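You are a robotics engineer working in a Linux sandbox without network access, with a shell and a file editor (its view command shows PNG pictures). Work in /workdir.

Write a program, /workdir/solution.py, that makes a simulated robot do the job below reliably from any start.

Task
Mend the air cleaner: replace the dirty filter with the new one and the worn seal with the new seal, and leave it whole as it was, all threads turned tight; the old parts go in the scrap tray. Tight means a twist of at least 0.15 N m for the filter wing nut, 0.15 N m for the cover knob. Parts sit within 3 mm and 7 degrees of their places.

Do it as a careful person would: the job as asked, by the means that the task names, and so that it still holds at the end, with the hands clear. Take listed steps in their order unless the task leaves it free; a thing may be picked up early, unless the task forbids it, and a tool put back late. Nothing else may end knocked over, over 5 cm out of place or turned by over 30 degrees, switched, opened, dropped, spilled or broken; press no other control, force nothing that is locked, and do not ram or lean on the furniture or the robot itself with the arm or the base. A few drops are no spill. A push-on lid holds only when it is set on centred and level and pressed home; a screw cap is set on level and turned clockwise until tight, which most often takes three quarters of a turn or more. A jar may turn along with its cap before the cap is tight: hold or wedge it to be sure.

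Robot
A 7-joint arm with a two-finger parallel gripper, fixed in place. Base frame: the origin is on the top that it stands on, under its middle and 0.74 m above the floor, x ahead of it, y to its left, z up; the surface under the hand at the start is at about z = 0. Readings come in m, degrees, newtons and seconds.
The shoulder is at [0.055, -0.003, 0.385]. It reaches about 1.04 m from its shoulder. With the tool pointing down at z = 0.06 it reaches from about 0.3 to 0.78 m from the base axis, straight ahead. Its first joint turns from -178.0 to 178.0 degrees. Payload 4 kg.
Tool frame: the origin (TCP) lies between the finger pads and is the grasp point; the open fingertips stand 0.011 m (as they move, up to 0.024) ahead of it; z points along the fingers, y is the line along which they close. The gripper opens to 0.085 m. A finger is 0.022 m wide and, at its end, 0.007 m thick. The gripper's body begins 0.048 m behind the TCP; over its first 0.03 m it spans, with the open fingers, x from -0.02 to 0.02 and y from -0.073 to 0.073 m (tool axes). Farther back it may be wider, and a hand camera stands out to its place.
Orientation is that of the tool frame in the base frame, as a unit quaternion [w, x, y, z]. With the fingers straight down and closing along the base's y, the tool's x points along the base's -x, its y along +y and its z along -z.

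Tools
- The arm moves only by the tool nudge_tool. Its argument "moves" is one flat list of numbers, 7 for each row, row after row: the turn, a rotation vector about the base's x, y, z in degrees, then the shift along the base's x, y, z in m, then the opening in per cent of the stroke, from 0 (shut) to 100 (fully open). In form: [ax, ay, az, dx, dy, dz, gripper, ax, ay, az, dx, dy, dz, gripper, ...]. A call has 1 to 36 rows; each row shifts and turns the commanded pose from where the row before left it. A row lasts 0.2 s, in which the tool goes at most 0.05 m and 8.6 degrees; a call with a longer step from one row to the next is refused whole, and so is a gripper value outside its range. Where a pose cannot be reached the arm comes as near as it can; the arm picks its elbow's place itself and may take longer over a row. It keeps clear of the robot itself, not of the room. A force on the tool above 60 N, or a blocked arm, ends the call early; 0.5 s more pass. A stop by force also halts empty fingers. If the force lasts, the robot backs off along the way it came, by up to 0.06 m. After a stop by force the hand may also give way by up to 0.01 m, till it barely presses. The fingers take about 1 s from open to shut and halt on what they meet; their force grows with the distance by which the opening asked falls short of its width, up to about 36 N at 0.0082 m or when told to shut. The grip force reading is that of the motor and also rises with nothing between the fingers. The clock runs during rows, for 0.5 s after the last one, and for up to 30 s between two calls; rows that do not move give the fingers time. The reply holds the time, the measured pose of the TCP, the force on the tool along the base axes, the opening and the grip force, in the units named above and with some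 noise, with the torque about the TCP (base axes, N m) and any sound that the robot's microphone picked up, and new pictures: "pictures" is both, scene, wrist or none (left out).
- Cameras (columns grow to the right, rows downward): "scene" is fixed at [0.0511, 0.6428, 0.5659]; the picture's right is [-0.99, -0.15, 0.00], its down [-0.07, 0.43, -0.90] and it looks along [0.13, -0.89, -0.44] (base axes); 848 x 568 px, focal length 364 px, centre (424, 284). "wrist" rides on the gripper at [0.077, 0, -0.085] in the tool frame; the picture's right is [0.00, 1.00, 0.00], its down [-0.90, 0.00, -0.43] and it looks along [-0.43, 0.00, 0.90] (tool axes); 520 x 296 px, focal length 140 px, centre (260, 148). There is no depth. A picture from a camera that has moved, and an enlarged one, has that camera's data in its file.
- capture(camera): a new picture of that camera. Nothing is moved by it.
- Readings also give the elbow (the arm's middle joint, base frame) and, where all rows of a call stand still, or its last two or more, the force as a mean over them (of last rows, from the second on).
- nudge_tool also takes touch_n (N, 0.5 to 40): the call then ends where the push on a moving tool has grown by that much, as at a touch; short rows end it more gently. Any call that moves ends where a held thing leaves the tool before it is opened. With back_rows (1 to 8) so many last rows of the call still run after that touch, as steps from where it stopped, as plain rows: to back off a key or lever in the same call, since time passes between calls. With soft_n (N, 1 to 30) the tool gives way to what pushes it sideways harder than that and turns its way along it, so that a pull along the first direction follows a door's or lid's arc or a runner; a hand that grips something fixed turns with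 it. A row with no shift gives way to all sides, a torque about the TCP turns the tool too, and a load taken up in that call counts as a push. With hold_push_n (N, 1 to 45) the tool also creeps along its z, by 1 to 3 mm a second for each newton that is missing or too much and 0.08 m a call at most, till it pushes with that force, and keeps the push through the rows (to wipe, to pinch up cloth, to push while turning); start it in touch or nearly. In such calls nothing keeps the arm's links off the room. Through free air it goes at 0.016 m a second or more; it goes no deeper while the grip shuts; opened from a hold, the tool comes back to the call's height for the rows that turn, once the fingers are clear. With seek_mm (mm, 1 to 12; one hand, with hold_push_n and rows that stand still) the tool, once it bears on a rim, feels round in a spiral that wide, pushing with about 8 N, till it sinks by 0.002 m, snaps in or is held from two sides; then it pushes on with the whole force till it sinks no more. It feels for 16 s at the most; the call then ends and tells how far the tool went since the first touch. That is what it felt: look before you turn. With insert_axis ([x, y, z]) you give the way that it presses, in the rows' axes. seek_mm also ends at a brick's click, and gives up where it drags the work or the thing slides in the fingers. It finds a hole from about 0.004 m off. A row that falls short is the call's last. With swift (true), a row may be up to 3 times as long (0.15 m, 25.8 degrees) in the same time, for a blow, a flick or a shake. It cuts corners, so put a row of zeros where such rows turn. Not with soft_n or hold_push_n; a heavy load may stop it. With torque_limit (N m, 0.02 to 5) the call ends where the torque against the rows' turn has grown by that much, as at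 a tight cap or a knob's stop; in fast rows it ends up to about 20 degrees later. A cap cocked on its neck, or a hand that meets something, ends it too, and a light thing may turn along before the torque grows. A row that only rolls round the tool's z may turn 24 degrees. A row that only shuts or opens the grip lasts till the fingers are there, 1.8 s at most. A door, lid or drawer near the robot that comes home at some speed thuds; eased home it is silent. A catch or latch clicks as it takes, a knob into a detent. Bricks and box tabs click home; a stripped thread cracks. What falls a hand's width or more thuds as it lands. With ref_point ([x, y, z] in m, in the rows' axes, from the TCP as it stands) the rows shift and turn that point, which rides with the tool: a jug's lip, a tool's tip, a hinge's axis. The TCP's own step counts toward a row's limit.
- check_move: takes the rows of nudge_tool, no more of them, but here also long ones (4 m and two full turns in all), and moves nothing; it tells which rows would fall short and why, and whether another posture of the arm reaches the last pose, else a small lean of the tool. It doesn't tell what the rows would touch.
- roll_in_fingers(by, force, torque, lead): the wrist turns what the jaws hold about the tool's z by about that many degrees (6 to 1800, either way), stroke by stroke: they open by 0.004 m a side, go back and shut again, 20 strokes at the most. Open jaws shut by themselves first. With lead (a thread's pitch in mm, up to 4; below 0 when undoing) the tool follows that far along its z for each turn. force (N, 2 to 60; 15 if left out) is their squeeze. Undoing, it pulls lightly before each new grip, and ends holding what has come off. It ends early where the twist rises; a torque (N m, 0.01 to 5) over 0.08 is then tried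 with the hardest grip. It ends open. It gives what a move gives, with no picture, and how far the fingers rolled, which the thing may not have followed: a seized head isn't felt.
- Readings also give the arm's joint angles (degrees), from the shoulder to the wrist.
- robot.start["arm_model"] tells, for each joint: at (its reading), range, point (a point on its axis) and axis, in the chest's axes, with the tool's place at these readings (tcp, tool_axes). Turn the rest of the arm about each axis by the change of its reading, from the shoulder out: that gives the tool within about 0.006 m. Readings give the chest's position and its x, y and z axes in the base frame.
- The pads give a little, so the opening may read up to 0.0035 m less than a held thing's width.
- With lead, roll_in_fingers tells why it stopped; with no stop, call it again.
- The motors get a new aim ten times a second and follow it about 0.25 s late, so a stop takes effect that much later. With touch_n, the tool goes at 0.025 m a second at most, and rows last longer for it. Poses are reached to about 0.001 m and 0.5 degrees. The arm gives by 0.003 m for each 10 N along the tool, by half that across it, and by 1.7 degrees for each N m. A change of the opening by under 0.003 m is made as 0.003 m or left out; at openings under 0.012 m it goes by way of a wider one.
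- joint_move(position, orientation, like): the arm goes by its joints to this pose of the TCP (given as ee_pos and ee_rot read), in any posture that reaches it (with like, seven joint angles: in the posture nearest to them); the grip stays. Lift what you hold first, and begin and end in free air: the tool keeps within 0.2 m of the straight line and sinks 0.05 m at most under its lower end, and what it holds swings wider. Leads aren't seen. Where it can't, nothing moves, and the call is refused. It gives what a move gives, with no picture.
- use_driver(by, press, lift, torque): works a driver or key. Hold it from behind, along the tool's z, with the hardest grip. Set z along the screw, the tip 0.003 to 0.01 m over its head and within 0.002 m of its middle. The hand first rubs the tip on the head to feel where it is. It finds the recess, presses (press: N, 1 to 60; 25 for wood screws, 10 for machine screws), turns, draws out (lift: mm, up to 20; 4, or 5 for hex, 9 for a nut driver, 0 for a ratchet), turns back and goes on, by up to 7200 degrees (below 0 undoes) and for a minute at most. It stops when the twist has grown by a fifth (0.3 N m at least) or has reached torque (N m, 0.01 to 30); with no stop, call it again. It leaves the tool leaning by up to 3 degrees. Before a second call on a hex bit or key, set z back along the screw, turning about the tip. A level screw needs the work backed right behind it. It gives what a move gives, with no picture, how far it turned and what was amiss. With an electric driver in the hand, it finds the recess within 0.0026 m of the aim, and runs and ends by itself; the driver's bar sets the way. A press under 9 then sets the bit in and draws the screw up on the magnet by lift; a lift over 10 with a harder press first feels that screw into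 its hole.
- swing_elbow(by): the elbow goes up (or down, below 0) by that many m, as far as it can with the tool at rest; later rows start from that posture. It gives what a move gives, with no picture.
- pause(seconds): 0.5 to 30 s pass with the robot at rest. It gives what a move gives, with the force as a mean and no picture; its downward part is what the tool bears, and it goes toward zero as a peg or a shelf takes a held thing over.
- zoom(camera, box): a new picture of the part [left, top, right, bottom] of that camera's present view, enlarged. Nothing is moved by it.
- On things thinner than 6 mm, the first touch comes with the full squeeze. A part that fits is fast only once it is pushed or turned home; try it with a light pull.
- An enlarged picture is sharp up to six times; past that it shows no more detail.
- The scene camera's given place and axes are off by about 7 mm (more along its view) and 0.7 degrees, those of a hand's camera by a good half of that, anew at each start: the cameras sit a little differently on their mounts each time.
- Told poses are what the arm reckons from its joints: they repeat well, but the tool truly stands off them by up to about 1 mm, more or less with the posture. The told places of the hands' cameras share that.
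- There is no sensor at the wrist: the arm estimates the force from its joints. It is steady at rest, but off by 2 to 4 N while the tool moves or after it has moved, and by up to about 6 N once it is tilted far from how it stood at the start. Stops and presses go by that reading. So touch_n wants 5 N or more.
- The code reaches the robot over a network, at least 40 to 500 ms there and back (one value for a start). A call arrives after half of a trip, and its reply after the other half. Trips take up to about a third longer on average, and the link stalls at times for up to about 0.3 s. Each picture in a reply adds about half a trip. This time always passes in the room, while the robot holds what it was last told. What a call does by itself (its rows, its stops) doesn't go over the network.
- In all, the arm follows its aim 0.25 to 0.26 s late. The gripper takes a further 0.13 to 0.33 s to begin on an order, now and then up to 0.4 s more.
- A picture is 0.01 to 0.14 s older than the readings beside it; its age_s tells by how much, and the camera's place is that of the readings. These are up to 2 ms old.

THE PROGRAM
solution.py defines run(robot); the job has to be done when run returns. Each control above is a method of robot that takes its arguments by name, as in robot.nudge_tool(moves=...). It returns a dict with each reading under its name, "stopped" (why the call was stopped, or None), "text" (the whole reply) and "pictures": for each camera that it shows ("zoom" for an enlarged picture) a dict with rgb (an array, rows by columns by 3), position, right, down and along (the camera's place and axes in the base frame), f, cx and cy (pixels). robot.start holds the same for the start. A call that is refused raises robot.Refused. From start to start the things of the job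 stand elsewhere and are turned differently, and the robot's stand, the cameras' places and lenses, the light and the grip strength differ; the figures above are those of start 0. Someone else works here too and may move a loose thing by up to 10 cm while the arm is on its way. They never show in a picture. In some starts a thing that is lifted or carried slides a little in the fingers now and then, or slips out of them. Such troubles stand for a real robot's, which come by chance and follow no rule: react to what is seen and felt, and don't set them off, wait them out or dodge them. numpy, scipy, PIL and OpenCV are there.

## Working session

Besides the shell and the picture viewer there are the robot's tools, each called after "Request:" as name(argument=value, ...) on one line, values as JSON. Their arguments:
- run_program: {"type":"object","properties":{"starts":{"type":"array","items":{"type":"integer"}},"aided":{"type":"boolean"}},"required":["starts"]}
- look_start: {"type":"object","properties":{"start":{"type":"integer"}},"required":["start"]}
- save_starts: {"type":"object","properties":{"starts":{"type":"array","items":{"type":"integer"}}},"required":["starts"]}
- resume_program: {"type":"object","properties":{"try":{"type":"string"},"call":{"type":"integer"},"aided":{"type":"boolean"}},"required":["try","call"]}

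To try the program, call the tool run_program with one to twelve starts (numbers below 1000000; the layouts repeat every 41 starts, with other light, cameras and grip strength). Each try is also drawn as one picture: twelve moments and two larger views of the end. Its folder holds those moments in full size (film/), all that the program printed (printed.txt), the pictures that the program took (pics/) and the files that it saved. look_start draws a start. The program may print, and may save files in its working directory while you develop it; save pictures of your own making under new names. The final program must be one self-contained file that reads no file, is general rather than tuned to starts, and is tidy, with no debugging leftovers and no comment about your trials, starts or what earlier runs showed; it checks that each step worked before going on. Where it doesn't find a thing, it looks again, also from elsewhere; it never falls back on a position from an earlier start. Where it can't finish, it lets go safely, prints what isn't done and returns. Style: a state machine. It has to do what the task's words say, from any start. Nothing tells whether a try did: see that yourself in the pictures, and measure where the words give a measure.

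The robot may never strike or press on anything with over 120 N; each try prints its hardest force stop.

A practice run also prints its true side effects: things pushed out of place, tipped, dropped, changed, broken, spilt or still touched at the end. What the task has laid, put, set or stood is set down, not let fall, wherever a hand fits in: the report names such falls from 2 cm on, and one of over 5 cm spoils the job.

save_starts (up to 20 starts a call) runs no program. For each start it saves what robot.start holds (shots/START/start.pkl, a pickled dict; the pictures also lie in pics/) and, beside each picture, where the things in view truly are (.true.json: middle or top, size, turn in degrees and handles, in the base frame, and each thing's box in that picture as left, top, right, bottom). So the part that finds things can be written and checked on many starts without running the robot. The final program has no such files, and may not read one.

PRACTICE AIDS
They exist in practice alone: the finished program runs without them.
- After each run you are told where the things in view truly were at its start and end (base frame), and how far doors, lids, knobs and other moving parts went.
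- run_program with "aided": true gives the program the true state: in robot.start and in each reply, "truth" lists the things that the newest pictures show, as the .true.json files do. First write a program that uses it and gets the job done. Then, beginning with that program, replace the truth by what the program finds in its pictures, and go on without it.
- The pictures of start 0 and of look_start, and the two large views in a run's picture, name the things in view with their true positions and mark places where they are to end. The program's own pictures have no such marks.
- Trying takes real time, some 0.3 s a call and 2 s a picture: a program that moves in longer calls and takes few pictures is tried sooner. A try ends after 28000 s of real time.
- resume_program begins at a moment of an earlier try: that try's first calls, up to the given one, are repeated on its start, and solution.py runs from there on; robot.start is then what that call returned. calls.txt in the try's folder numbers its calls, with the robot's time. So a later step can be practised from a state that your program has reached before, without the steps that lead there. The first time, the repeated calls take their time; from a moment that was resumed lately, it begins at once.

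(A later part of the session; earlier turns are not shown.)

```bash
cd /workdir; sed -n 1,460p src/f_job.py
```

```text
# ---------------------------------------------------------------------------------------------
# The job
# ---------------------------------------------------------------------------------------------

class Goal(Enum):
    ASIDE = "set aside"
    TRAY = "put in the scrap tray"
    STUD = "fitted"


class State(Enum):
    SURVEY = auto()         # map the bench and find the things
    CHOOSE = auto()         # pick the state that brings the present step on
    LOOK_AHEAD = auto()     # see where the part is to go, while the hand is empty
    UNSCREW = auto()
    LIFT_OFF = auto()       # draw a part off the stud
    PICK_UP = auto()        # take an upright part from the bench
    SET_DOWN = auto()
    FIT = auto()            # put a part on the stud
    PRESS = auto()
    TIGHTEN = auto()
    CHECK = auto()          # look whether the part is where it belongs
    RECOVER = auto()        # after a setback
    FIND = auto()           # look for a part that fell or was moved
    RESCUE = auto()         # take a part that lies tipped, perched or hemmed in
    TIP_UP = auto()         # push a lying nut back on to its foot
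    LAY_ASIDE = auto()      # put it on a free place, as upright as can be
    WITHDRAW = auto()
    DONE = auto()


STEPS = ((KNOB, Goal.ASIDE), (COVER, Goal.ASIDE), (NUT, Goal.ASIDE),
         (DIRTY_FILTER, Goal.TRAY), (WORN_SEAL, Goal.TRAY),
         (NEW_SEAL, Goal.STUD), (NEW_FILTER, Goal.STUD), (NUT, Goal.STUD), (COVER, Goal.STUD), (KNOB, Goal.STUD))

PATIENCE = 24           # setbacks and rescues that the whole job may have
PASSING_HEIGHT = 0.165  # clear over the cleaner; the empty hand travels no lower
CARRY_HEIGHT = 0.05     # clear over the tray; a load travels this low wherever there is room
LEANS = (-35, 55)       # how far the hand can lean close over the bench
TIGHT = 0.28            # N m: the 0.15 asked for, and the error of the reading
GIVE = 1.7              # degrees that the arm gives for each N m
PRESS_OPENING = 0.02
# How the edge of the shut fingers goes to tip the nut up: (distance before the rim it turns over, height).
TIPPING_PATH = ((0.034, 0.012), (0.009, 0.012), (0.006, 0.0143), (0.003, 0.0155), (0.0, 0.016), (-0.008, 0.016))


def righting_lean(grip):
    """The lean of the hand that holds a part most nearly upright, with the tool at `grip` on it."""
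    return math.degrees(math.atan2(grip.R[2, 0], -grip.R[2, 2]))


class Job:
    def __init__(self, robot):
        self.arm, self.bench = Arm(robot), Bench()
        self.steps = list(STEPS)
        self.patience, self.trouble = PATIENCE, None
        self.setbacks = 0       # of the present step
        self.places = []        # where its part may go
        self.grip = None        # the tool's pose in the frame of the part that it holds
        self.held_width = 0.0
        self.last_place = None  # of a part that is lost
        self.push = []          # the tool poses that are to tip the nut up
        self.laid_axis = UP     # the way that the top of the part last laid aside pointed
        self.wound = 0.0        # how far the part being tightened has been turned

    @property
    def part(self):
        return self.steps[0][0]

    @property
    def goal(self):
        return self.steps[0][1]

    def run(self):
        state = State.SURVEY
        while state is not State.DONE:
            try:
                state = getattr(self, state.name.lower())()
            except (Setback, ValueError, cv2.error, self.arm.robot.Refused) as trouble:
                self.setbacks, self.patience, self.trouble = self.setbacks + 1, self.patience - 1, trouble
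                state = (State.DONE if state is State.WITHDRAW else
                         State.RECOVER if self.patience > 0 else State.WITHDRAW)
        for part, goal in self.steps:
            print(f"Not done: the {part.name} is not {goal.value}.")
        print(f"Stopped by: {self.trouble}" if self.steps else "The air cleaner is mended.")

    def next_step(self):
        self.steps.pop(0)
        self.setbacks, self.wound = 0, 0.0
        return State.CHOOSE

    def lose(self, place):
        """Note that the part is no longer known to be anywhere."""
        if self.part in self.bench.stack:
            self.bench.stack.remove(self.part)
        self.bench.loose.pop(self.part, None)
        self.grip, self.last_place = None, at_height(place, 0)

    # -- Getting about ------------------------------------------------------------------------

    def bulk(self):
        """Points on the hand and on what it holds, in the tool frame."""
        if self.grip is None:
            return hand_points(self.arm.opening)
        return np.vstack([hand_points(round(self.held_width + 0.015, 3)),
                          self.grip.inverse().apply(envelope(self.part))])

    def lowest(self, hand):
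        """How far the hand and its load reach below the TCP."""
        return -(self.bulk() @ hand.R[2]).min()

    def floor_under(self, hand):
        """This tool pose at the least height at which the hand travels."""
        least = self.lowest(hand) + (PASSING_HEIGHT if self.grip is None else CARRY_HEIGHT)
        return Pose(at_height(hand.p, max(hand.p[2], least)), hand.R)

    def route(self, target):
        """Poses from over the present one to over the target, at heights that leave ample room."""
        start, points, solids = self.arm.aim, self.bulk(), self.bench.solids()
        knots, heights = swing(start, target, self.arm.roll), []
        for knot in knots:
            low = self.floor_under(knot if self.grip is None else Pose(at_height(knot.p, 0), knot.R))
            options = []
            for lift in np.arange(0, 0.42 - min(low.p[2], 0.3), 0.02):
                cost = self.bench.awkwardness(low.moved(UP * lift), points, solids)
                options.append((cost + 4 * lift, low.p[2] + lift))
                if cost < 0.1:
                    break
            heights.append(min(options)[1])
        heights = ndimage.maximum_filter1d(heights, 3)
        heights[[0, -1]] = np.maximum(heights[[0, -1]], (start.p[2], target.p[2]))
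        along = np.cumsum([0] + [apart(a.p, b.p) + 0.001 * abs(wrap(a.yaw - b.yaw))
                                 for a, b in zip(knots, knots[1:])])
        heights = (heights - abs(along - along[:, None])).max(1)
        return [Pose(at_height(knot.p, z), knot.R) for knot, z in zip(knots, heights)]

    def travel(self, target):
        arm = self.arm
        if apart(arm.aim.p, target.p) > 0.02 or np.linalg.norm(turn_between(arm.aim, target)) > 10:
            self.cross(target)
            if arm.wrist_reversed and lean_of(target) < 10 and self.grip is None:
                arm.reset_posture()
                self.cross(target)
            arm.raise_elbow()
        arm.settle(target)

    def cross(self, target):
        first, *across = self.route(target)
        for knots in ([first], across, [self.floor_under(target)]):
            self.arm.glide(knots, FAST if self.grip is None else CARRY)

    def easiest(self, options):
        """Of (cost, tool pose) options the cheapest that the arm can get to."""
        ranked = sorted((option for option in options if option[0] < Bench.BLOCKED), key=lambda option: option[0])
        for _, hand in ranked[:3] + ranked[3:24:2]:
            knots = self.route(hand)
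            if self.arm.can_follow(knots[:-1:len(knots) // 20 + 1] + [knots[-1], hand]):
                return hand
        raise Setback("no pose of the hand reaches the place")

    def grasps(self, grip, places, without, yaws=None):
        """(cost, tool pose) for each heading in which the tool can stand at `grip` over one of these places."""
        points, options = self.bulk(), []
        for place in places:
            solids = [solid for solid in self.bench.solids(without) if solid.top > place[2] + 0.005]
            heading = bearing(place)
            for turn in np.arange(-150, 151, 15) if yaws is None else wrap(yaws - heading):
                hand = Pose(place, rot_z(heading + turn)) @ grip
                cost = max(self.bench.awkwardness(hand.moved(UP * lift), points, solids) for lift in (0, 0.05, 0.12))
                options.append((cost + (turn / 150) ** 2 + 0.1 * abs(wrap(hand.yaw - self.arm.aim.yaw)) / 180, hand))
        return options

    def square_to(self, pose):
        """The headings in which the pads lie flat on a part, or None if any will do."""
        return pose.yaw + np.arange(0, 360, self.part.period) if self.part.period else None

    def best_grip(self, source, without):
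        """The grip that suits both taking the part from this place and leaving it where it is to go."""
        ends = ([source], without), (self.places, (self.part, PAN) if self.goal is Goal.STUD else (self.part,))
        best = None
        for rank, lean in enumerate(self.part.leans):
            grip = grip_on(self.part, lean)
            cost = 0.15 * rank + sum(min(cost for cost, _ in self.grasps(grip, *end)) for end in ends)
            if best is None or cost < best[0]:
                best = cost, grip
            if cost < 0.15 * (rank + 1):
                break
        return best[1]

    def peek(self, point, distance=0.0, slant=0):
        """Bring the camera over a point, if it can be with the hand leaning by about `slant`."""
        points, solids, options = self.bulk(), self.bench.solids(), []
        for lean, turn in itertools.product((0, 15, 30, 45), range(-150, 151, 30)):
            axes = tool_axes(bearing(point) + turn, lean)
            height = max(PASSING_HEIGHT + self.lowest(Pose(point, axes)), distance)
            eye = axes @ (self.arm.seat.p - (0.01, 0, 0))
            sight = tool_axes(bearing(point) + turn, 0.6 * lean)[:, 2]
            hand = Pose(point + sight * (height + eye[2] - point[2]) / sight[2] - eye, axes)
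            options.append((self.bench.awkwardness(hand, points, solids) + abs(lean - slant) / 30 + (turn / 150) ** 2,
                            hand))
        self.travel(self.easiest(options))

    # -- Finding things -----------------------------------------------------------------------

    def overview(self, angle, radius, lean):
        angle = np.clip(angle, -92, 92)
        self.travel(Pose(polar(angle, radius, SURVEY_HEIGHT), tool_axes(angle, lean)))
        return self.arm.look()

    def look_round(self, point):
        """Views of a point's wider surroundings from four sides, and from the scene camera."""
        angle, far = bearing(point), np.clip(apart(point, SHOULDER) + 0.05, 0.52, 0.62)
        return [self.overview(*where) for where in ((angle, 0.36, 10), (angle - 30, 0.42, 15),
                                                    (angle, far, 28), (angle + 30, 0.42, 15))]

    def sweep(self):
        """Views of the whole bench."""
        side = 1 if bearing(self.arm.pose.p) > 0 else -1
        return [self.overview(side * angle, 0.45, 18) for angle in range(90, -91, -30)]

    def calibrate(self, spot):
        """Look at the cover from four sides to learn how the wrist camera sits."""
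        views, heading = [], bearing(spot)
        self.peek(spot, 0.30)
        spot = measure_standing(self.arm.close_up(at_height(spot, 0.09), 0.12), COVER, spot, 0.05)[0].p
        for turn, back, height in ((0, 0, 0.30), (0, 0.11, 0.22), (-90, 0, 0.20), (90, 0, 0.20)):
            axes = tool_axes(heading + turn)
            self.travel(Pose(at_height(spot, height) - back * axes[:, 0], axes))
            views.append(self.arm.close_up(at_height(spot, 0.09), 0.075))
        seat, place, sure = calibrate_seat(views, self.arm.seat, spot)
        if sure < SURE:
            raise Setback("the cover does not look as it should")
        self.arm.seat, self.bench.stud = seat, at_height(place, 0)

    def chart(self, views, scene):
        """Find the new parts and the tray in these views and map the rest.  True if all were found."""
        bench = self.bench
        bench.loose, bench.tray = {}, None
        for view in views:
            view.reseat(self.arm.seat)
        bench.chart_bare(views)
        scores = []
        for part in (NEW_SEAL, NEW_FILTER):
            place, score = bench.spot(part, views + [scene])
            bench.loose[part] = Pose(place)
            scores.append(score)
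        bench.tray, score = tray_match([view.without(bench.solids()) for view in views],
                                       Grid((0.25, 0), (0.9, 1.05), 0.008))
        bench.chart_room(views)
        return min(scores) > 0.4 and score > 0.55

    def look_down_on(self, point):
        self.peek(point, 0.32)
        return [self.arm.close_up(point, 0.25)]

    def search(self, part, near, perches=()):
        """Yield ever less likely places of a part that is not where it was: on the bench, or on other things."""
        rejected = []
        for around, look in ((near, lambda: self.look_down_on(near)), (None, lambda: self.look_round(near)),
                             (None, self.sweep)):
            grid, score = self.bench.likelihood(part, look(), around)
            for _ in range(3):
                for place in rejected:
                    score[grid.distance(place) < min(part.radius + 0.015, 0.04)] = -1
                place, best = grid.best(score)
                if best > 0.25:
                    yield place
                    rejected.append(place)
            if around is near:
                yield from (place for place in perches if apart(place, near) < 0.15)
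        yield from (place for place in perches if apart(place, near) >= 0.15)

    def measure_stud(self, expected):
        """Measure where the cleaner stands, from where the hand is.  Returns the view, or None.

        Where it is expected, a rough likeness will do, as something may lie on it or sit askew.
        """
        bench = self.bench
        for within in (0.02, 0.004):
            view = self.arm.close_up(at_height(bench.stud, 0.06), 0.07)
            if COVER in bench.stack:
                pose, sure = measure_standing(view, COVER, at_height(bench.stud, COVER.seat), within)
            else:
                pose, sure = measure_standing(view, PAN, bench.stud, within)
            shift = apart(pose.p, bench.stud)
            if sure < SURE:
                return view if expected and sure > SURE / 2 and shift < 0.008 else None
            bench.stud = at_height(pose.p, 0)
            if shift < 0.008:
                return view
            self.peek(bench.stud)
        return None

    def sight_stud(self):
        """Go and see exactly where the cleaner stands, following it if it was moved."""
        shown = COVER if COVER in self.bench.stack else PAN
        last = self.bench.stud
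        for place in itertools.chain([last], self.search(shown, last)):
            self.bench.stud = place
            self.peek(place)
            view = self.measure_stud(place is last)
            if view:
                return view
        self.bench.stud = last
        raise Setback("the air cleaner is not to be found")

    def on_stud(self, view):
        """The pose of the part if this view shows it on the stud, seated or resting loosely."""
        part, stud = self.part, self.bench.stud
        places = [at_height(stud, level) for level in {part.seat, part.seat + part.free_run}]
        pose, sure = max((measure_standing(view, part, place, 0.004) for place in places),
                         key=lambda found: found[1] + 0.1 * (found[0].p[2] == part.seat))
        if sure < SURE:
            pose, sure = measure_fallen(view, part, places, 0.004)
        return pose if sure > SURE and apart(pose.p, stud) < 0.006 and pose.tilt < 15 else None

    def sight_fitted(self):
        pose = self.on_stud(self.sight_stud())
        if pose is None:
            self.lose(self.bench.stud)
            raise Setback(f"the {self.part.name} is not to be seen on the cleaner")
        return pose

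    def measure_loose(self, place):
        """Measure the part that stands near this place, from where the hand is."""
        part = self.part
        view = self.arm.close_up(place + UP * part.height / 2, part.radius + 0.03)
        return measure_standing(view.without(self.bench.parts((part,))), part, place, 0.025)

    def sight_fallen(self, place):
        """Go and see how the part lies near this place: its pose if one look is clear or two agree, else None."""
        part, found = self.part, []
        solids = [solid for solid in self.bench.solids((part,)) if solid.radius > part.radius]
        solids.append(self.bench.plate(self.bench.plate_yaw))
        for lean in (0, 30, 15):
            self.peek(place, 0.15 + part.height, lean)
            model, levels = part, self.bench.supports(part, place)
            if part.snag and apart(place, self.bench.stud) < 0.035:
                model = dataclasses.replace(part, tilts=(*part.tilts, part.snag[1]))
                levels = np.union1d(levels, part.snag[0])
            view = self.arm.close_up(at_height(place, np.mean(levels)), part.radius + 0.04)
            pose, sure = measure_fallen(view, model, [at_height(place, level) for level in levels], 0.025, solids)
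            middle = pose.apply(UP * part.height / 2)
            if sure > (0.62 if pose.tilt < 8 and part is not NUT else 0.8) and apart(middle, place) < 0.012:
                return pose
            for other_sure, other_middle, other in found:
                if np.linalg.norm(middle - other_middle) < 0.006 and max(sure, other_sure) > part.evidence:
                    return pose if sure > other_sure else other
            found.append((sure, middle, pose))
            best, middle, _ = max(found, key=lambda look: look[0])
            if best < (SURE / 2 if lean == 0 else SURE):
                break
            place = at_height(middle, 0)
        return None

    def sight_tray(self):
        bench = self.bench
        self.peek(bench.tray.p, 0.25)
        for attempt in range(3):
            views = [self.arm.look()] if attempt == 0 else self.look_round(bench.tray.p)
            views = [view.without(bench.solids((Goal.TRAY, DIRTY_FILTER, WORN_SEAL))) for view in views]
            pose, score = tray_match(views, Grid(bench.tray.p, 0.25, 0.004), bench.tray.p)
            if score > 0.55 and apart(pose.p, bench.tray.p) < 0.12:
                bench.tray = pose
                return
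        raise Setback("the scrap tray is not to be found")

    def holding(self):
        return self.grip is not None and self.arm.clasps and self.arm.width > self.held_width - SLIP

    def check_hold(self, fresh=False):
        """Make sure that the part is in the fingers, and note how it sits there."""
        part, expected = self.part, self.grip.inverse()
        view = self.arm.close_up(self.arm.pose.apply(expected.apply(UP * part.height * 0.7)), part.radius + 0.015)
        held, sure = measure_held(view, part, expected, fresh)
        if not self.holding() or sure < SURE / 2:
            raise Setback(f"the {part.name} does not sit in the fingers")
        if sure > SURE:
            axes = tool_axes(0, righting_lean(held.inverse()))
            self.grip = Pose(-axes @ held.p, axes)

    # -- Handling -----------------------------------------------------------------------------

    def held_at(self, place, yaw=None):
        """The tool pose that holds the part upright with its underside at this place."""
        return Pose(place, rot_z(self.arm.aim.yaw if yaw is None else yaw)) @ self.grip

    def underside(self):
        return (self.arm.pose @ self.grip.inverse()).p

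    def reach_down(self, hand, clear, slack=0.003):
        """Lower the open hand round a part, feeling its way from `clear` above the pose on."""
        self.arm.settle(hand.moved(UP * clear))
        if self.arm.feel(hand, 0.005) and self.arm.pose.p[2] > hand.p[2] + slack:
            raise Setback(f"the fingers are stopped on their way round the {self.part.name}")

    def close_on(self, grip, anyhow=False):
        arm, part = self.arm, self.part
        arm.grip(part.squeeze)
        if part is NEW_SEAL:
            arm.rest()
        if not arm.clasps or not (anyhow or abs(arm.width - part.grip_width) < 0.009):
            raise Setback(f"the fingers missed the {part.name}")
        self.grip, self.held_width = grip, arm.width

    def open_hand(self, spare=0.02):
        self.arm.grip(self.part.grip_width + spare + (0.01 if self.part is NUT else 0))
        self.grip = None

    def raised(self, height=PASSING_HEIGHT):
        """The tool pose straight above the present one at which nothing reaches below this height."""
        aim = self.arm.aim
        return aim.moved(UP * max(0, height + self.lowest(aim) - aim.p[2]))

    def rise(self, height=PASSING_HEIGHT):
        """Go straight up as far as can be, and then out of a posture that leaves the joints no room."""
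        with contextlib.suppress(Setback):
            self.arm.go(self.raised(height), CARRY)
        if self.arm.cramped:
            self.arm.reset_posture()

    def lifts_clear(self):
        """Lift what the hand holds, if that is not fast.  True if it came."""
        arm, bench = self.arm, self.bench
        if self.grip is None or not arm.clasps or self.part in bench.stack:
            return False
        return (self.holding() or apart(arm.pose.p, bench.stud) > 0.04) and not arm.feel(self.raised(), 0.005, 8)

    def stroke_middle(self):
        """The heading about which the hand has most room for half turns on the stud."""
        part, stud = self.part, self.bench.stud
        points, solids = hand_points(0.05), self.bench.solids((PAN,))

        def cost(turn):
            hands = [Pose(at_height(stud, part.seat), rot_z(bearing(stud) + turn + swing)) @ grip_on(part, 0)
                     for swing in range(-90, 91, 30)]
            return max(self.bench.awkwardness(hand, points, solids) for hand in hands) + (turn / 100) ** 2

        return bearing(stud) + min(range(-60, 61, 15), key=cost)

    def take_thread(self, middle):
        """Grip the nut or the knob on the stud, at a heading within the strokes' range."""
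        part, grip = self.part, grip_on(self.part, 0)
        self.open_hand()
        pose = self.sight_fitted()
        yaw = middle if part is NUT else middle + (68 if self.goal is Goal.STUD else -68)
        hand = Pose(at_height(self.bench.stud, part.seat), rot_z(yaw + wrap(pose.yaw - yaw, part.period))) @ grip
        self.travel(Pose(at_height(hand.p, PASSING_HEIGHT + 0.025), hand.R))
        self.reach_down(hand, 0.025)
        self.close_on(grip)

    def wind(self, angle, level, pace=15, pull=0.0, **guard):
        """Roll the hand about the stud and follow the thread, from the part's underside at `level` on.

        A gripped part draws the hand towards the stud's true axis, which the next stroke then uses.
        """
        arm, bench, grip = self.arm, self.bench, self.grip or grip_on(self.part, 0)
        climb = self.part.lead * angle / 360 if self.grip else 0
```

```bash
cd /workdir; sed -n 461,900p src/f_job.py
```

```text
        poses = [Pose(at_height(bench.stud, level + share * climb), rot_z(arm.aim.yaw + share * angle)) @ grip
                 for share in np.linspace(0, 1, math.ceil(abs(angle) / pace) + 1)]
        if pull:
            poses += [poses[-1].moved(UP * pull * share) for share in (0.4, 0.8, 1)]
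        stopped = arm.follow(poses, **guard)
        if self.grip and not stopped:
            bench.stud = bench.stud + 0.4 * at_height(arm.pose.p - arm.aim.p, 0)
        return stopped

    def comes_free(self, angle, level, pace=15):
        """Make a stroke, then pull lightly.  True if the thread does not hold the part."""
        before = self.arm.pose.p[2]
        self.wind(angle, level, pace, pull=0.003 + max(0, self.underside()[2] - level))
        return self.arm.pose.p[2] > before + self.part.lead * angle / 360 + 0.0018

    def snug(self):
        """Turn on bit by bit until the twist stands."""
        relaxed = self.arm.twist
        for _ in range(4):
            self.wind(-6, self.underside()[2], 3)
            if self.arm.twist - relaxed > TIGHT + 0.1:
                break

    def let_go(self):
        """Open the hand.  Returns the twist that it bore, told by the reading and by how it springs back."""
        arm = self.arm
        twist, yaw = arm.twist, arm.pose.yaw
        self.open_hand()
        return (twist - arm.twist + wrap(yaw - arm.pose.yaw) / GIVE) / 2

    def rescue_grasps(self, without, anyhow=False):
        """Open the hand for the part as it lies; returns the (cost, tool pose) options that have room.

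        They are square to the part and let the wrist turn it upright, or a quarter turn towards that;
        `anyhow` adds all that can just get hold of it.
        """
        part, pose = self.part, self.bench.loose[self.part]
        floor = max(0.0, pose.apply(np.vstack(whole(part).pieces))[:, 2].min())
        middle, width, offsets = pose.apply(waist(part)), part.grip_width, [(0, 0, 0)]
        yaws = (self.square_to(pose) if part is NUT else
                azimuth(pose.R[:, 2]) + np.array([0, 180]) if 25 < pose.tilt < 155 else None)
        mouth_up = pose.tilt > 120 and part in (COVER, NEW_FILTER)
        if mouth_up:
            middle = pose.apply(UP * 0.007)
        elif part is COVER and pose.tilt > 60:
            middle = pose.apply(UP * (COVER_SHOULDER + 0.018))
        if mouth_up and part is COVER:
            width, offsets = COVER_WALL, [(0, side * (part.radius - COVER_WALL / 2), 0) for side in (1, -1)]
        elif anyhow:
            yaws, offsets = None, [(ahead, 0, 0) for ahead in (0, -0.006)]
        if part is NUT and anyhow:
            width = 2 * part.radius
        self.arm.grip(width + (0.012 if anyhow else 0.022))
        reach = round(middle[2] - floor, 3)
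        low = max(0.0015, reach - 0.014) if pose.tilt > 25 else part.grip_level
        options = []
        for lean, offset in itertools.product((LEANS[0], -20, 0, 15, 30, 45, LEANS[1]), offsets):
            grip = pinch(width, low, reach + 0.008, lean).moved(offset)
            for cost, hand in self.grasps(grip, [at_height(middle, floor)], without, yaws):
                wanted = righting_lean(pose.inverse() @ hand)
                left = abs(wanted - np.clip(wanted, *LEANS)) - (100 if mouth_up else max(10, pose.tilt - 80))
                cost += min(6, (max(0, left) / 12) ** 2) + (lean / 60) ** 2 + abs(offset[0]) * 200
                options.append((cost, hand))
        return [option for option in options if option[0] < Bench.BLOCKED]

    def plan_tipping(self, pose):
        """The tool poses through which the shut fingers push the lying nut on to its foot."""
        solids = self.bench.solids((NUT,))
        if any(solid.beside(pose.p) < 0.045 for solid in solids):
            raise Setback("there is no room to tip the wing nut up")
        across = np.cross(pose.R[:, 0], UP)
        yaw = azimuth(across if across @ pose.R[:, 2] > 0 else -across)
        # A nut that rests on its wings first rolls back on to its side.
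        rim = at_height(pose.p, 0) - rot_z(yaw)[:, 0] * 0.0002 * max(0, pose.tilt - 90)
        path = [rim + rot_z(yaw) @ (ahead + PAD_HALF_WIDTH, 0, z + fingertip(0)) for ahead, z in TIPPING_PATH]
        options = [(max(self.bench.awkwardness(Pose(point, tool_axes(heading)), hand_points(0), solids)
                        for point in path) + (wrap(heading - bearing(rim)) / 150) ** 2,
                    Pose(path[0], tool_axes(heading))) for heading in (yaw, yaw + 180)]
        axes = self.easiest(options).R
        return [Pose(point, axes) for point in path]

    def retaking(self, hand):
        """How awkward it is to take the part from the side of its top, once this tool pose has laid it down."""
        top = azimuth((hand @ self.grip.inverse()).R[:, 2])
        points, solids = hand_points(STROKE), self.bench.solids((self.part,))
        return min(10, *(self.bench.awkwardness(Pose(hand.p, axes), points, solids)
                         for axes in (tool_axes(top, LEANS[0]), tool_axes(top + 180, 45))))

    def clear_way(self):
        """Put in steps that move aside the part which keeps the hand from the one wanted, and bring it back."""
        part, bench = self.part, self.bench
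        for other in [*bench.loose, *bench.stack[-1:]]:
            if other is not part and self.rescue_grasps((part, other), anyhow=True):
                home = (Goal.STUD if other in bench.stack and self.goal is Goal.STUD else
                        Goal.TRAY if other in (DIRTY_FILTER, WORN_SEAL) and bench.lies_in_tray(other) else None)
                self.steps[:0] = [(other, Goal.ASIDE)] + ([(part, Goal.ASIDE), (other, home)] if home else [])
                return State.RESCUE if other in bench.loose else State.CHOOSE
        raise Setback(f"there is no room to take the {part.name}")

    # -- The states ---------------------------------------------------------------------------

    def survey(self):
        arm, bench = self.arm, self.bench
        arm.grip(STROKE)
        arm.go(Pose(polar(np.clip(bearing(arm.aim.p), -90, 90), 0.45, SURVEY_HEIGHT), arm.aim.R), FAST)
        views = self.sweep() if self.setbacks else [self.overview(bearing(arm.aim.p), 0.4, 12)]
        scene = arm.look_from_scene()
        views += self.look_round(bench.spot(COVER, views + [scene])[0])
        spot, score = bench.spot(COVER, views)
        if score < 0.5:
            raise Setback("the air cleaner is not to be found")
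        bench.stud = spot
        self.calibrate(at_height(spot, COVER.seat))
        if not self.chart(views, scene) and not self.chart(views + self.sweep(), arm.look_from_scene()):
            raise Setback("the new parts and the tray are not all to be found")
        return State.CHOOSE

    def choose(self):
        bench = self.bench
        if not self.steps or self.patience <= 0:
            return State.WITHDRAW
        part, goal = self.steps[0]
        if part in bench.stack and goal is Goal.STUD:
            return State.TIGHTEN if part.lead else State.CHECK if part is NEW_SEAL else State.PRESS
        if part in bench.stack:
            return State.LOOK_AHEAD
        if part not in bench.loose:
            return State.FIND
        if (goal is Goal.ASIDE and bench.stands_free(part)) or (goal is Goal.TRAY and bench.lies_in_tray(part)):
            return self.next_step()
        return State.LOOK_AHEAD if bench.stands_free(part) else State.RESCUE

    def look_ahead(self):
        part, bench = self.part, self.bench
        if self.goal is Goal.STUD:
            self.sight_stud()
            self.places = [at_height(bench.stud, part.seat)]
        elif self.goal is Goal.TRAY:
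            self.sight_tray()
            self.places = bench.tray_places(part)
        else:
            self.places = [self.free_place()]
        return State.PICK_UP if part in bench.loose else State.UNSCREW if part.lead else State.LIFT_OFF

    def unscrew(self):
        arm, part, middle = self.arm, self.part, self.stroke_middle()
        self.take_thread(middle)
        level, stroke = part.seat, 90 - wrap(arm.aim.yaw - middle)
        for _ in range(22):
            if self.comes_free(stroke, level):
                return State.LIFT_OFF
            self.open_hand()
            level, stroke = min(level + part.lead * stroke / 360, part.seat + part.free_run + 0.001), 180
            self.wind(-stroke, level)
            self.close_on(grip_on(part, 0))
        raise Setback(f"the {part.name} does not come off")

    def lift_off(self):
        arm, part, bench = self.arm, self.part, self.bench
        if self.grip is None:
            self.open_hand()
            level = max(part.seat, self.sight_fitted().p[2] - 0.004)
            seat = at_height(bench.stud, level)
            grip = self.best_grip(seat, (PAN,))
            hand = self.easiest(self.grasps(grip, [seat], (PAN,)))
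            self.travel(Pose(at_height(hand.p, PASSING_HEIGHT + self.lowest(hand)), hand.R))
            self.reach_down(hand, part.height - part.grip_level + 0.008)
            self.close_on(grip)
        start, load = arm.aim, arm.load
        freed, clear = (self.held_at(at_height(bench.stud, z)) for z in (self.underside()[2] + 0.025, PASSING_HEIGHT))
        if arm.feel(freed, 0.002, 40 if part.squeeze else 8) or arm.load > load + 8 or arm.feel(clear, 0.005, 10):
            arm.feel(start, SLOW)
            raise Setback(f"the {part.name} catches on the stud")
        bench.stack.remove(part)
        if not self.holding():
            raise Setback(f"the {part.name} did not come with the fingers")
        return State.SET_DOWN

    def pick_up(self):
        arm, part, bench = self.arm, self.part, self.bench
        self.open_hand(0.025)
        for _ in range(3):
            pose = bench.loose[part]
            grip = self.best_grip(pose.p, (part,))
            options = self.grasps(grip, [pose.p], (part,), self.square_to(pose))
            if min(cost for cost, _ in options) >= Bench.BLOCKED or self.setbacks % 4 == 3:
                return State.RESCUE
            hand = self.easiest(options)
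            self.travel(hand.moved(UP * (part.height - part.grip_level + 0.05)))
            found, sure = self.measure_loose(at_height(pose.p, 0))
            if sure < SURE:
                break
            bench.loose[part] = found
            turn = wrap(found.yaw - hand.yaw, part.period) if part.period else 0
            if apart(found.p, pose.p) < 0.012 and abs(turn) < 25:
                self.reach_down(Pose(found.p, rot_z(hand.yaw + turn)) @ grip, part.height - part.grip_level + 0.008)
                self.close_on(grip)
                del bench.loose[part]
                arm.go(arm.aim.moved(UP * 0.02), GENTLE)
                self.check_hold(fresh=True)
                return State.FIT if self.goal is Goal.STUD else State.SET_DOWN
        raise Setback(f"the {part.name} is not where it was")

    def free_place(self):
        """A place on the bench for the part, which has just been seen to be free."""
        bench, part, rejected = self.bench, self.part, []
        for _ in range(5):
            place = bench.parking(part, bench.stud, rejected)[0]
            self.peek(place)
            view = self.arm.look().without(bench.solids())
            patch = Grid(place, part.radius + 0.03, 0.004)
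            pixels, inside = view.project(patch.points()), patch.distance(place) < part.radius + 0.03
            if sample(view.bench_top(), pixels)[inside].sum() > 0.9 * sample(view.clear, pixels)[inside].sum():
                return place
            rejected.append(place)
        raise Setback(f"there is no room for the {part.name}")

    def set_down(self):
        arm, part = self.arm, self.part
        hand = self.easiest(self.grasps(self.grip, self.places, (part,)))
        place = (hand @ self.grip.inverse()).p
        self.travel(hand.moved(UP * 0.04))
        self.check_hold()
        arm.settle(self.held_at(place + UP * 0.03))
        if not arm.feel(self.held_at(place + UP * 0.004), 0.004):
            arm.go(self.held_at(place - UP * 0.0015), CREEP, touch_n=5)
        if self.underside()[2] > place[2] + 0.006:
            raise Setback(f"something is in the way of the {part.name}")
        self.open_hand(0.014)
        self.bench.loose[part] = Pose(place, rot_z(arm.aim.yaw))
        arm.go(arm.aim.moved(UP * (part.height - part.grip_level + 0.05)), CARRY)
        return State.CHECK

    def fit(self):
        arm, part, bench = self.arm, self.part, self.bench
        seat = at_height(bench.stud, part.seat)
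        yaw = self.stroke_middle() + 90 if part.lead else self.easiest(self.grasps(self.grip, [seat], (PAN,))).yaw
        self.travel(self.held_at(at_height(seat, PASSING_HEIGHT), yaw))
        self.check_hold()
        arm.settle(self.held_at(at_height(seat, STUD_TIP + 0.004)))
        rest = seat + UP * part.free_run
        slack = 0.008 if part is NEW_SEAL else 0.0015 if part.lead else 0.003
        for _ in range(2):
            if not arm.feel(self.held_at(rest + UP * 0.003), SLOW) and part is not NEW_SEAL:
                arm.feel(self.held_at(rest - UP * 0.003), CREEP, 5)
            if self.underside()[2] < rest[2] + slack or part is NEW_SEAL:
                break
            arm.seek()
            rest = at_height(self.underside(), rest[2])
        if self.underside()[2] > rest[2] + max(slack, 0.004):
            raise Setback(f"the {part.name} does not go on")
        if part.lead:
            bench.stud = at_height(self.underside(), 0)
            if (self.comes_free(-180, self.underside()[2] - 0.001, 7.5)
                    and not arm.feel(arm.aim.moved(UP * 0.01), 0.002, 8)):
                raise Setback(f"the thread of the {part.name} does not take")
            self.wound = 180
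        bench.stack.append(part)
        self.open_hand(0.02 if part.lead else 0.014)
        if part.lead:
            self.wind(180, part.seat)
            self.close_on(grip_on(part, 0))
        return State.CHOOSE

    def press(self):
        """Push the filter or the cover home with the fingertips; the filter takes the seal with it, level."""
        arm, part = self.arm, self.part
        self.rise()
        if self.setbacks:
            self.sight_fitted()
        tips = Pose(at_height(self.bench.stud, part.seat + part.height + fingertip(PRESS_OPENING)),
                    tool_axes(self.stroke_middle()))
        self.travel(Pose(at_height(tips.p, PASSING_HEIGHT + self.lowest(tips)), tips.R))
        arm.grip(PRESS_OPENING)
        arm.settle(tips.moved(UP * (part.free_run + 0.01)))
        for depth in (0.004, 0.009, 0.013, 0.017) if part.free_run else (0.003,):
            arm.go(tips.moved(-UP * depth), CREEP)
            height = arm.pose.p[2] - tips.p[2]
            arm.let_up(tips.moved(UP * (max(height, 0) + 0.003)))
            if height < 0.001:
                break
        if abs(height) > 0.0015:
            raise Setback(f"the {part.name} does not go home")
        return State.CHECK

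    def tighten(self):
        arm, part, middle = self.arm, self.part, self.stroke_middle()
        if self.grip is None:
            self.take_thread(middle)
        thread = 360 * part.free_run / part.lead
        for _ in range(24):
            before = wrap(arm.aim.yaw - middle)
            pace = 15 if 0 < self.wound < thread - 540 else 7.5
            if self.wind(-before - 90, part.seat + 0.0003, pace, torque_limit=TIGHT):
                self.snug()
            after = wrap(arm.aim.yaw - middle)
            self.wound += before - after
            if self.let_go() > TIGHT:
                if self.wound < 0.6 * thread:
                    raise Setback(f"the {part.name} binds before it is down")
                return State.CHECK
            self.wind(180 if after < -75 else 0, part.seat)
            self.close_on(grip_on(part, 0))
        raise Setback(f"the {part.name} does not get tight")

    def check(self):
        part, bench = self.part, self.bench
        if self.goal is Goal.STUD:
            self.rise()
            self.sight_fitted()
            return self.next_step()
        pose, sure = self.measure_loose(bench.loose[part].p)
        if sure < SURE:
            raise Setback(f"the {part.name} is not where it was set down")
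        bench.loose[part] = pose
        if self.goal is Goal.TRAY:
            self.sight_tray()
        return State.CHOOSE

    def recover(self):
        arm, part, bench = self.arm, self.part, self.bench
        if bench.tray is None:
            return State.SURVEY
        if self.lifts_clear():
            return State.LAY_ASIDE
        if self.grip is not None and not (self.holding() and part in bench.stack):
            self.lose(self.underside())
        elif part in bench.loose:
            self.lose(bench.loose[part].p)
        self.open_hand(0.03)
        self.rise()
        if part in bench.stack and self.goal is Goal.STUD and self.setbacks % 3 == 0:
            again = [(NEW_SEAL, Goal.ASIDE), (NEW_SEAL, Goal.STUD)] if part is NEW_FILTER else []
            self.steps[:0] = [(part, Goal.ASIDE), *again]
        return State.CHOOSE

    def find(self):
        part, bench, near = self.part, self.bench, self.last_place
        perches = [at_height(pose.p, 0) for pose in bench.loose.values()]
        places = self.search(part, near, perches)
        if apart(near, bench.stud) < PAN.radius:
            self.peek(bench.stud)
            if self.on_stud(self.arm.close_up(at_height(bench.stud, 0.06), 0.07)):
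                bench.stack.append(part)
                return State.CHOOSE
            places = itertools.chain([bench.stud], places)
        for place in places:
            pose = None
            with contextlib.suppress(Setback):
                pose = self.sight_fallen(place)
            if pose is None:
                continue
            if part is NEW_FILTER and 60 < pose.tilt < 120 and pose.R[:2, 2] @ self.laid_axis[:2] < 0:
                pose = pose @ Pose(UP * part.height, rot_y(180))    # its two ends look alike from the side
            if pose.tilt < 8 and apart(pose.p, bench.stud) < 0.004:
                bench.stack.append(part)
            else:
                bench.loose[part] = pose
            return State.CHOOSE
        self.patience -= PATIENCE // 4
        raise Setback(f"the {part.name} is not to be found")

    def rescue(self):
        arm, part, bench = self.arm, self.part, self.bench
        self.setbacks, self.patience = self.setbacks + 1, self.patience - 1
        pose, self.trouble = bench.loose[part], f"the {part.name} does not stand free and upright"
        if part is NUT and pose.tilt > 60:
            with contextlib.suppress(Setback):
                self.push = self.plan_tipping(pose)
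                return State.TIP_UP
            # Lying in a tight place, it is moved as if it stood, with the pads flat on its wings.
            middle, floor = pose.apply(waist(part)), pose.apply(np.vstack(part.pieces))[:, 2].min()
            pose = bench.loose[part] = Pose(at_height(middle, floor), rot_z(azimuth(pose.R[:, 0])))
        options = self.rescue_grasps((part,)) or self.rescue_grasps((part,), anyhow=True)
        if not options:
            return self.clear_way()
        hand = self.easiest(options)
        self.travel(hand.moved(UP * (part.height + 0.02)))
        self.reach_down(hand, part.height + 0.01, 0.008)
        self.close_on(pose.inverse() @ arm.pose, anyhow=True)
        if arm.feel(arm.aim.moved(0.03 * (pose.R[:, 2] if part is COVER and pose.tilt < 45 else UP)), SLOW, 10):
            self.open_hand()
            raise Setback(f"the {part.name} is stuck")
        del bench.loose[part]
        return State.LAY_ASIDE

    def tip_up(self):
        arm, (start, *push) = self.arm, self.push
        arm.grip(0)
        self.travel(start.moved(UP * 0.03))
        self.reach_down(start, 0.015)
        arm.settle(start)
        self.lose(self.bench.loose[NUT].p)
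        arm.glide(push, 0.0015)
        self.rise()
        self.open_hand()
        return State.CHOOSE

    def lay_aside(self):
        arm, part = self.arm, self.part
        leaning = Pose(np.zeros(3), tool_axes(0, np.clip(righting_lean(self.grip), *LEANS)))
        load, options = leaning @ self.grip.inverse(), []
        laying = leaning.moved(at_height(-load.apply(UP * part.height / 2), self.lowest(leaning)))
        for rank, place in enumerate(self.bench.parking(part, arm.pose.p)):
            options += [(cost + 0.3 * rank + (self.retaking(hand) if load.tilt > 45 else 0), hand)
                        for cost, hand in self.grasps(laying, [place], (part,))]
        hand = self.easiest(options)
        self.travel(hand.moved(UP * 0.035))
        arm.feel(hand.moved(-UP * 0.012), 0.002)
        arm.grip(self.held_width + 0.02)
        load = hand @ self.grip.inverse()
        self.lose(load.apply(UP * part.height / 2))
        self.laid_axis = load.R[:, 2]
        arm.go(arm.aim.moved(-0.04 * arm.aim.R[:, 2]), GENTLE)
        self.rise()
        return State.CHOOSE

    def withdraw(self):
        arm = self.arm
        if self.lifts_clear():
            try:
                self.lay_aside()
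            except (Setback, arm.robot.Refused):
                with contextlib.suppress(Setback):
                    arm.feel(Pose(at_height(arm.aim.p, 0), arm.aim.R), SLOW)
        if self.steps:
            arm.grip(min(arm.width + 0.02, STROKE))
        self.grip = None
        self.rise(0.3)
        return State.DONE


def run(robot):
    Job(robot).run()
```

```bash
cd /workdir; cat dev/off.py dev/wrap.py dev/t_f.py build.sh; cat dev/chroma.py | head -50
```

```text
import sys, os, types, pickle, numpy as np
os.chdir("/tmp"); sys.path.insert(0, "/workdir")
import importlib.util
src = "".join(open("/workdir/src/%s.py" % n).read() for n in ("a_base", "b_parts", "c_vision", "d_bench", "e_arm", "f_job")) + open("/workdir/dev/wrap.py").read()
S = types.ModuleType("S"); sys.modules["S"] = S; exec(compile(src, "S", "exec"), S.__dict__)
def job_at(run, n, start=2):
    class R:
        Refused = type("Refused", (Exception,), {})
        start = pickle.load(open("/workdir/shots/2/start.pkl", "rb"))
    return S._load(R(), f"/workdir/runs/{run}/state_{n}.pkl")
def view_of(d):
    v = S.View(dict(rgb=d["rgb"].astype(np.float32), f=d["focal"], cx=d["centre"][0], cy=d["centre"][1], right=d["camera"][1][:, 0], down=d["camera"][1][:, 1], along=d["camera"][1][:, 2], position=d["camera"][0]))
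    v.rgb = d["rgb"].astype(np.float32); v.hand, v.width = S.Pose(*d["hand"]), d["width"]
    v.reseat(v.hand.inverse() @ S.Pose(*d["camera"]))
    if "clear" in d: v.clear = d["clear"].astype(np.float32)
    return v
PARTS = {p.name: p for p in [p for p, _ in S.STEPS] + [S.PAN]}


# ============================ development wrapper (not in the final program) ============================
import os, time, pickle, traceback
np.set_printoptions(precision=4, suppress=True, linewidth=220)
_LOG = open("log.txt", "w"); _S = dict(t=0, n=0, k=0, job=None, truth={})
def _log(*a):
    print("%6.1f #%d" % (_S["t"], _S["n"]), *a, file=_LOG, flush=True)
_NAMES = {"knob": "cover knob", "cover": "air cleaner cover", "wing nut": "filter wing nut", "dirty filter": "dirty filter", "worn seal": "worn seal", "new seal": "new seal", "new filter": "new filter", "base": "air cleaner base"}
def _mm(p): return "[" + " ".join("%.1f" % (v * 1e3) for v in p) + "]"
class _Spy:
    def __init__(s, r):
        s.r = r; s.start = dict(r.start); s.Refused = r.Refused; _S["t"] = r.start.get("time", 0)
        if "wrist" not in s.start.get("pictures", {}): s.start["pictures"] = r.capture(camera="wrist")["pictures"]
    def __getattr__(s, name):
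        def call(**k):
            _S["n"] += 1
            try: rep = (name == "nudge_tool" and _forced(s, k)) or getattr(s.r, name)(**k)
            except s.r.Refused as e:
                _S["n"] -= 0; _log("  REFUSED", name, e); raise
            _S["t"] = rep.get("time", _S["t"])
            for t in rep.get("truth", []): _S["truth"][t["name"]] = t
            if "ee_pos" in rep and name != "check_move" and name != "capture":
                w, *xyz = rep["ee_rot"]; P = Pose(np.array(rep["ee_pos"]), Rotation.from_quat([*xyz, w]).as_matrix())
                opts = {a: b for a, b in k.items() if a != "moves"}
                extra = [a[:30] for a in rep if "reach" in a]
                _log("  .", name[:5], len(k.get("moves", [])) // 7, opts or "", _mm(P.p), "yaw %.1f lean %.1f" % (P.yaw, lean_of(P)),
                     "F", [round(f, 1) for f in rep["force"]], "T", rep["torque"][2], "w %.1f ff %.0f" % (rep["width"] * 1e3, rep["finger_force"]), "j3567", *[int(rep["joint angles"][k]) for k in (2, 4, 5, 6)],
                     (rep["stopped"] or "")[:110], *extra, rep.get("sound", ""), *[a + ":" + str(b)[:80] for a, b in rep.items() if "sound" in a or "heard" in a])
                if "seek_mm" in k or "left the tool" in (rep["stopped"] or ""): _log("   text", rep["text"][:900].replace("\n", " | "))
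            elif name == "check_move" and "would fall short" in rep: _log("  . check", str(rep["would fall short"])[:160])
            return rep
        return call
def _shot(view, part, pose, text):
    im = view.rgb[..., ::-1].clip(0, 255).astype(np.uint8).copy()
    m = view.clear < .5; im[m] = im[m] // 2 + np.uint8([50, 0, 0])
    for u in view.project(pose.apply(outline(view, part, pose)[0])):
        cv2.circle(im, tuple(int(x) for x in np.clip((u - .5) * 16, -1e6, 1e6)), 12, (0, 255, 0), -1, cv2.LINE_AA, 4)
    cv2.putText(im, text, (3, 14), 0, .45, (0, 255, 255), 1, cv2.LINE_AA)
    cv2.imwrite("m%04d_%d.jpg" % (_S["n"], _S["k"] % 10), im); _S["k"] += 1
_ms, _mh, _tm = measure_standing, measure_held, tray_match
def measure_standing(view, part, near, within):
    pose, sure = _ms(view, part, near, within); _dump("stand", view, part, near=near, within=within)
    txt = "%s %s d%s yaw %.0f sure %.2f" % (part.name, _mm(pose.p), _mm((pose.p - near)[:2]), pose.yaw, sure)
    t = _S["truth"].get(_NAMES[part.name])
    if t and "centre" in t: txt += " TRUE %s tilt %s" % (_mm(np.array(t["centre"]) - pose.p - UP * (part.height if part is not PAN else .137) / 2), t.get("tilt"))
    _log(" M", txt); _shot(view, part, pose, "#%d " % _S["n"] + txt); return pose, sure
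def _dump(kind, view, part, **k):
    pickle.dump(dict(rgb=view.rgb.round().astype(np.uint8), clear=view.clear.astype(np.uint8), focal=view.focal, centre=view.centre, hand=(view.hand.p, view.hand.R), camera=(view.camera.p, view.camera.R), width=view.width, part=part.name,
        truth=_S["truth"].get(_NAMES[part.name]), **k), open("%s_%d_%d.pkl" % (kind, _S["n"], _S["k"] % 10), "wb"))
def measure_held(view, part, expected, fresh):
    pose, sure = _mh(view, part, expected, fresh); _dump("held", view, part, expected=(expected.p, expected.R), fresh=fresh)
    txt = "held %s d%s pitch %.1f sure %.2f" % (part.name, _mm(pose.p - expected.p), np.degrees(np.cross(expected.R[:, 2], pose.R[:, 2])[1]), sure)
    t = _S["truth"].get(_NAMES[part.name])
    if t and "centre" in t: txt += " TRUE %s tilt %s" % (_mm(view.hand.inverse().apply(np.array(t["centre"])) - expected.apply(UP * part.height / 2)), t.get("tilt"))
    _log(" M", txt); _shot(view, part, view.hand @ pose, "#%d " % _S["n"] + txt); return pose, sure
_mf = measure_fallen
def measure_fallen(view, part, places, within, solids=()):
    global measure_standing
    keep, measure_standing = measure_standing, _ms
    try: pose, sure = _mf(view, part, places, within, solids)
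    finally: measure_standing = keep
    mid = pose.apply(UP * part.height / 2)
    txt = "fallen %s mid %s tilt %.0f sure %.2f levels %s" % (part.name, _mm(mid), pose.tilt, sure, _mm([p[2] for p in places]))
    t = _S["truth"].get(_NAMES[part.name])
    if t and "centre" in t: txt += " TRUE %s tilt %s" % (_mm(np.array(t["centre"]) - mid), t.get("tilt"))
    _log(" M", txt); _shot(view, whole(part), pose, "#%d " % _S["n"] + txt)
    pickle.dump(dict(rgb=view.rgb.astype(np.float16), focal=view.focal, centre=view.centre, hand=(view.hand.p, view.hand.R), camera=(view.camera.p, view.camera.R), width=view.width, part=part.name, places=places, truth=t), open("fallen_%d.pkl" % _S["n"], "wb"))
    return pose, sure
def tray_match(views, grid, last=None):
    pose, sc = _tm(views, grid, last); _log(" M tray", _mm(pose.p), "yaw %.0f score %.2f" % (pose.yaw, sc)); return pose, sc
def _hook(cls, name, after):
    f = getattr(cls, name)
    def g(self, *a, **k):
        r = f(self, *a, **k); after(self, r, *a, **k); return r
    setattr(cls, name, g)
def _likely(s, r, part, views, *a):
    grid, sc = r; sc = sc.copy(); out = []
    for _ in range(3):
        p, b = grid.best(sc); out.append("%s %.2f" % (_mm(p[:2]), b)); sc[grid.distance(p) < min(part.radius + 0.015, 0.04)] = -1
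    t = _S["truth"].get(_NAMES[part.name], {})
    _log(" M spot", part.name, *out, "TRUE", t.get("centre"))
    if s.tray is not None: cv2.imwrite("s%04d.jpg" % _S["n"], views[0].rgb[..., ::-1].astype(np.uint8))
_hook(Bench, "likelihood", _likely)
_hook(Job, "calibrate", lambda s, r, *a: _log(" M seat", s.arm.seat.p, _mm(s.bench.stud)))
_hook(Bench, "chart_bare", lambda s, r, *a: _log(" M plate", s.plate_yaw, "TRUE", _S["truth"].get("air cleaner base", {}).get("yaw", 0) % 180))
_hook(Job, "let_go", lambda s, r, *a: _log(" M twist %.2f wound %.0f" % (r, s.wound)))
_hook(Job, "easiest", lambda s, r, o: _log(" P", _mm(r.p), "rel %.0f lean %.0f cost %.2f" % (wrap(r.yaw - bearing(r.p)), lean_of(r), min(c for c, h in o if h is r))))
def _save(job, path):
    b = job.bench; f = lambda q: (q.p, q.R)
    pickle.dump(dict(stud=b.stud, plate_yaw=b.plate_yaw, tray=f(b.tray), loose={p.name: f(q) for p, q in b.loose.items()}, stack=[p.name for p in b.stack], seat=f(job.arm.seat),
        steps=[(p.name, g.name) for p, g in job.steps], n=_S["n"], opening=job.arm.opening, grip=job.grip and f(job.grip), held=job.held_width, wound=job.wound,
        last=job.last_place, places=job.places, aim=f(job.arm.aim), setbacks=job.setbacks, maps=_S.get("maps", os.path.abspath("maps.npz"))), open(path, "wb"))
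def _load(robot, path):
    job = Job(_Spy(robot)); d = pickle.load(open(path, "rb")); P = {p.name: p for p, _ in STEPS}; b = job.bench
    _S["maps"] = os.path.dirname(path) + "/maps.npz" if os.path.exists(os.path.dirname(path) + "/maps.npz") else d["maps"]; m = np.load(_S["maps"])
    b.stud, b.plate_yaw, b.tray = d["stud"], d["plate_yaw"], Pose(*d["tray"]); b.loose = {P[n]: Pose(*v) for n, v in d["loose"].items()}
    b.stack = [P[n] for n in d["stack"]]; b.bare = m["bare"]; b.room = m["room"].astype(float); job.arm.seat = Pose(*d["seat"]); job.steps = [(P[p], Goal[g]) for p, g in d["steps"]]
    job.places = d.get("places", []); job.arm.opening, job.grip, job.held_width, job.wound, job.last_place, job.arm.aim = d["opening"], d["grip"] and Pose(*d["grip"]), d["held"], d["wound"], d["last"], Pose(*d["aim"])
    _S["n"] = d["n"]; _S["job"] = job; return job
def _state(name):
    f = getattr(Job, name)
    def g(self):
        _log("STATE", name, self.part.name if self.steps else "", "cpu %.0f" % time.process_time()); _S["state"] = name; _S["k_state"] = 0
        if name == "choose":
            if "maps" not in _S and not os.path.exists("maps.npz"): np.savez_compressed("maps.npz", bare=self.bench.bare, room=self.bench.room.astype(np.float16))
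            _save(self, "state_%d.pkl" % _S["n"])
        try: return f(self)
        except Exception as e:
            _log("SETBACK", name, type(e).__name__, str(e)[:200])
            print("SETBACK t%.0f #%d" % (_S["t"], _S["n"]), name, self.part.name if self.steps else "", "-", str(e).replace("stopped in row", "r")[:44])
            if not isinstance(e, Setback): _log(traceback.format_exc())
            if _S["truth"] and self.steps and name != "recover":
                self.arm.robot.capture(camera="scene"); t = _S["truth"].get(_NAMES[self.part.name], {})
                _log("   truth", t.get("centre"), t.get("tilt"), t.get("foot_top_z"), "stud", self.bench.stud)
            raise
    setattr(Job, name, g)
for _s in State:
    if _s is not State.DONE: _state(_s.name.lower())
def run(robot):
    if RESUME: job = _load(robot, RESUME); Job.survey = lambda s: State.CHOOSE
    else: job = _S["job"] = Job(_Spy(robot))
    if NDROPS: random_drops(robot, *NDROPS)
    _report(job)
def _report(job):
    import io
    buf = io.StringIO()
    try:
        with contextlib.redirect_stdout(buf): job.run()
    except Exception: print(traceback.format_exc()[-600:])
    lines = buf.getvalue().splitlines(); sb = [l for l in lines if l.startswith("SETBACK")]
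    print("\n".join([l[8:] for l in sb[:6]] + ([] if len(sb) <= 6 else ["... %d setbacks" % len(sb)]) + [l for l in lines if l.startswith("Not done")][:1] + lines[-1:]))
Part.__repr__ = lambda s: s.name
NDROPS = ()
DROPS = []   # (part name, goal name, state, nth moving call with a load in that state, row)
def _forced(s, k):
    job = _S["job"]
    if not DROPS or job is None or job.grip is None or not job.steps or len(k["moves"]) < 21: return None
    for d in DROPS:
        if d[:3] == (job.part.name, job.goal.name, _S["state"]):
            _S["k_state"] += 1
            if _S["k_state"] < d[3]: return None
            DROPS.remove(d); rows = np.array(k["moves"]).reshape(-1, 7); r = min(d[4], len(rows) - 2); rows = rows[:r + 4]; shut = rows[0, 6]
            rows[r:, 6] = min(100, (job.held_width + 0.015) / STROKE * 100)
            s.r.nudge_tool(moves=rows.ravel().tolist()); rep = dict(s.r.nudge_tool(moves=[0] * 6 + [shut])); _S["n"] += 1
            rep["stopped"] = "FORCED DROP: the held thing left the tool"; return rep
def random_drops(robot, count, salt=0, only=None):
    rng = np.random.default_rng(int(robot.start["pictures"]["scene"]["rgb"].sum()) + salt)
    pool = []
    for part, goal in STEPS:
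        if only and part.name not in only: continue
        pool += [(part.name, goal.name, "fit", rng.integers(1, 5), rng.integers(1, 14))] if goal is Goal.STUD else [
            (part.name, goal.name, "set_down", rng.integers(1, 4), rng.integers(1, 14)) if rng.random() < .7 else (part.name, goal.name, "lift_off", 2, rng.integers(8, 26))]
    for k in rng.permutation(len(pool))[:count]: DROPS.append(pool[k])
UNTIL = 0
_hook(Job, "next_step", lambda s, r: s.steps.clear() if len(s.steps) <= UNTIL else None)
from off import *
import glob, re
def one(f, show=True):
    d=pickle.load(open(f,"rb")); v=view_of(d); part=PARTS[d["part"]]
    pose,sure=S._mf(v,part,d["places"],0.025)
    t=d["truth"]; mid=pose.apply(S.UP*part.height/2)
    return "%s %s tilt %.0f sure %.2f err %.1f true %s"%(f.split("runs/")[1],part.name,pose.tilt,sure,np.linalg.norm(np.array(t["centre"])-mid)*1e3,t.get("tilt"))
if __name__=="__main__":
    from multiprocessing import Pool
    fs=[f for a in sys.argv[1:] for f in sorted(glob.glob("/workdir/runs/"+a))]
    with Pool(os.cpu_count()) as p:
        for r in p.map(one,fs): print(r)
#!/bin/bash
# build.sh final | build.sh dev [resume-pickle]
cd /workdir
cat src/a_base.py src/b_parts.py src/c_vision.py src/d_bench.py src/e_arm.py src/f_job.py > solution.py
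if [ "$1" != final ]; then cat dev/wrap.py >> solution.py; echo "RESUME = '$2'" >> solution.py; fi
python -m pyflakes solution.py 2>/dev/null | head; python -c "import ast;ast.parse(open('solution.py').read())"; wc -l solution.py
import sys,pickle,glob; sys.path.insert(0,'dev')
from vis0 import *
from tile import tile
ims=[]
for f in sorted(glob.glob('runs/01[69]*/data.pkl')):
    data=pickle.load(open(f,'rb'))
    for pic in (data['survey'][1]['wrist'],data['survey'][2]['scene']):
        L=np.log(cv2.GaussianBlur(pic['rgb'].astype(np.float32),(0,0),1)+8); b=L[...,2]-L[...,0]
        im=cv2.applyColorMap(np.clip((b+.3)/.9*255,0,255).astype(np.uint8),cv2.COLORMAP_TURBO)
        im=cv2.resize(im,(280,170),interpolation=cv2.INTER_AREA); cv2.putText(im,f[14:16],(2,14),0,.5,(255,255,255)); ims.append(im)
tile(ims,'view/a.jpg',6)
```

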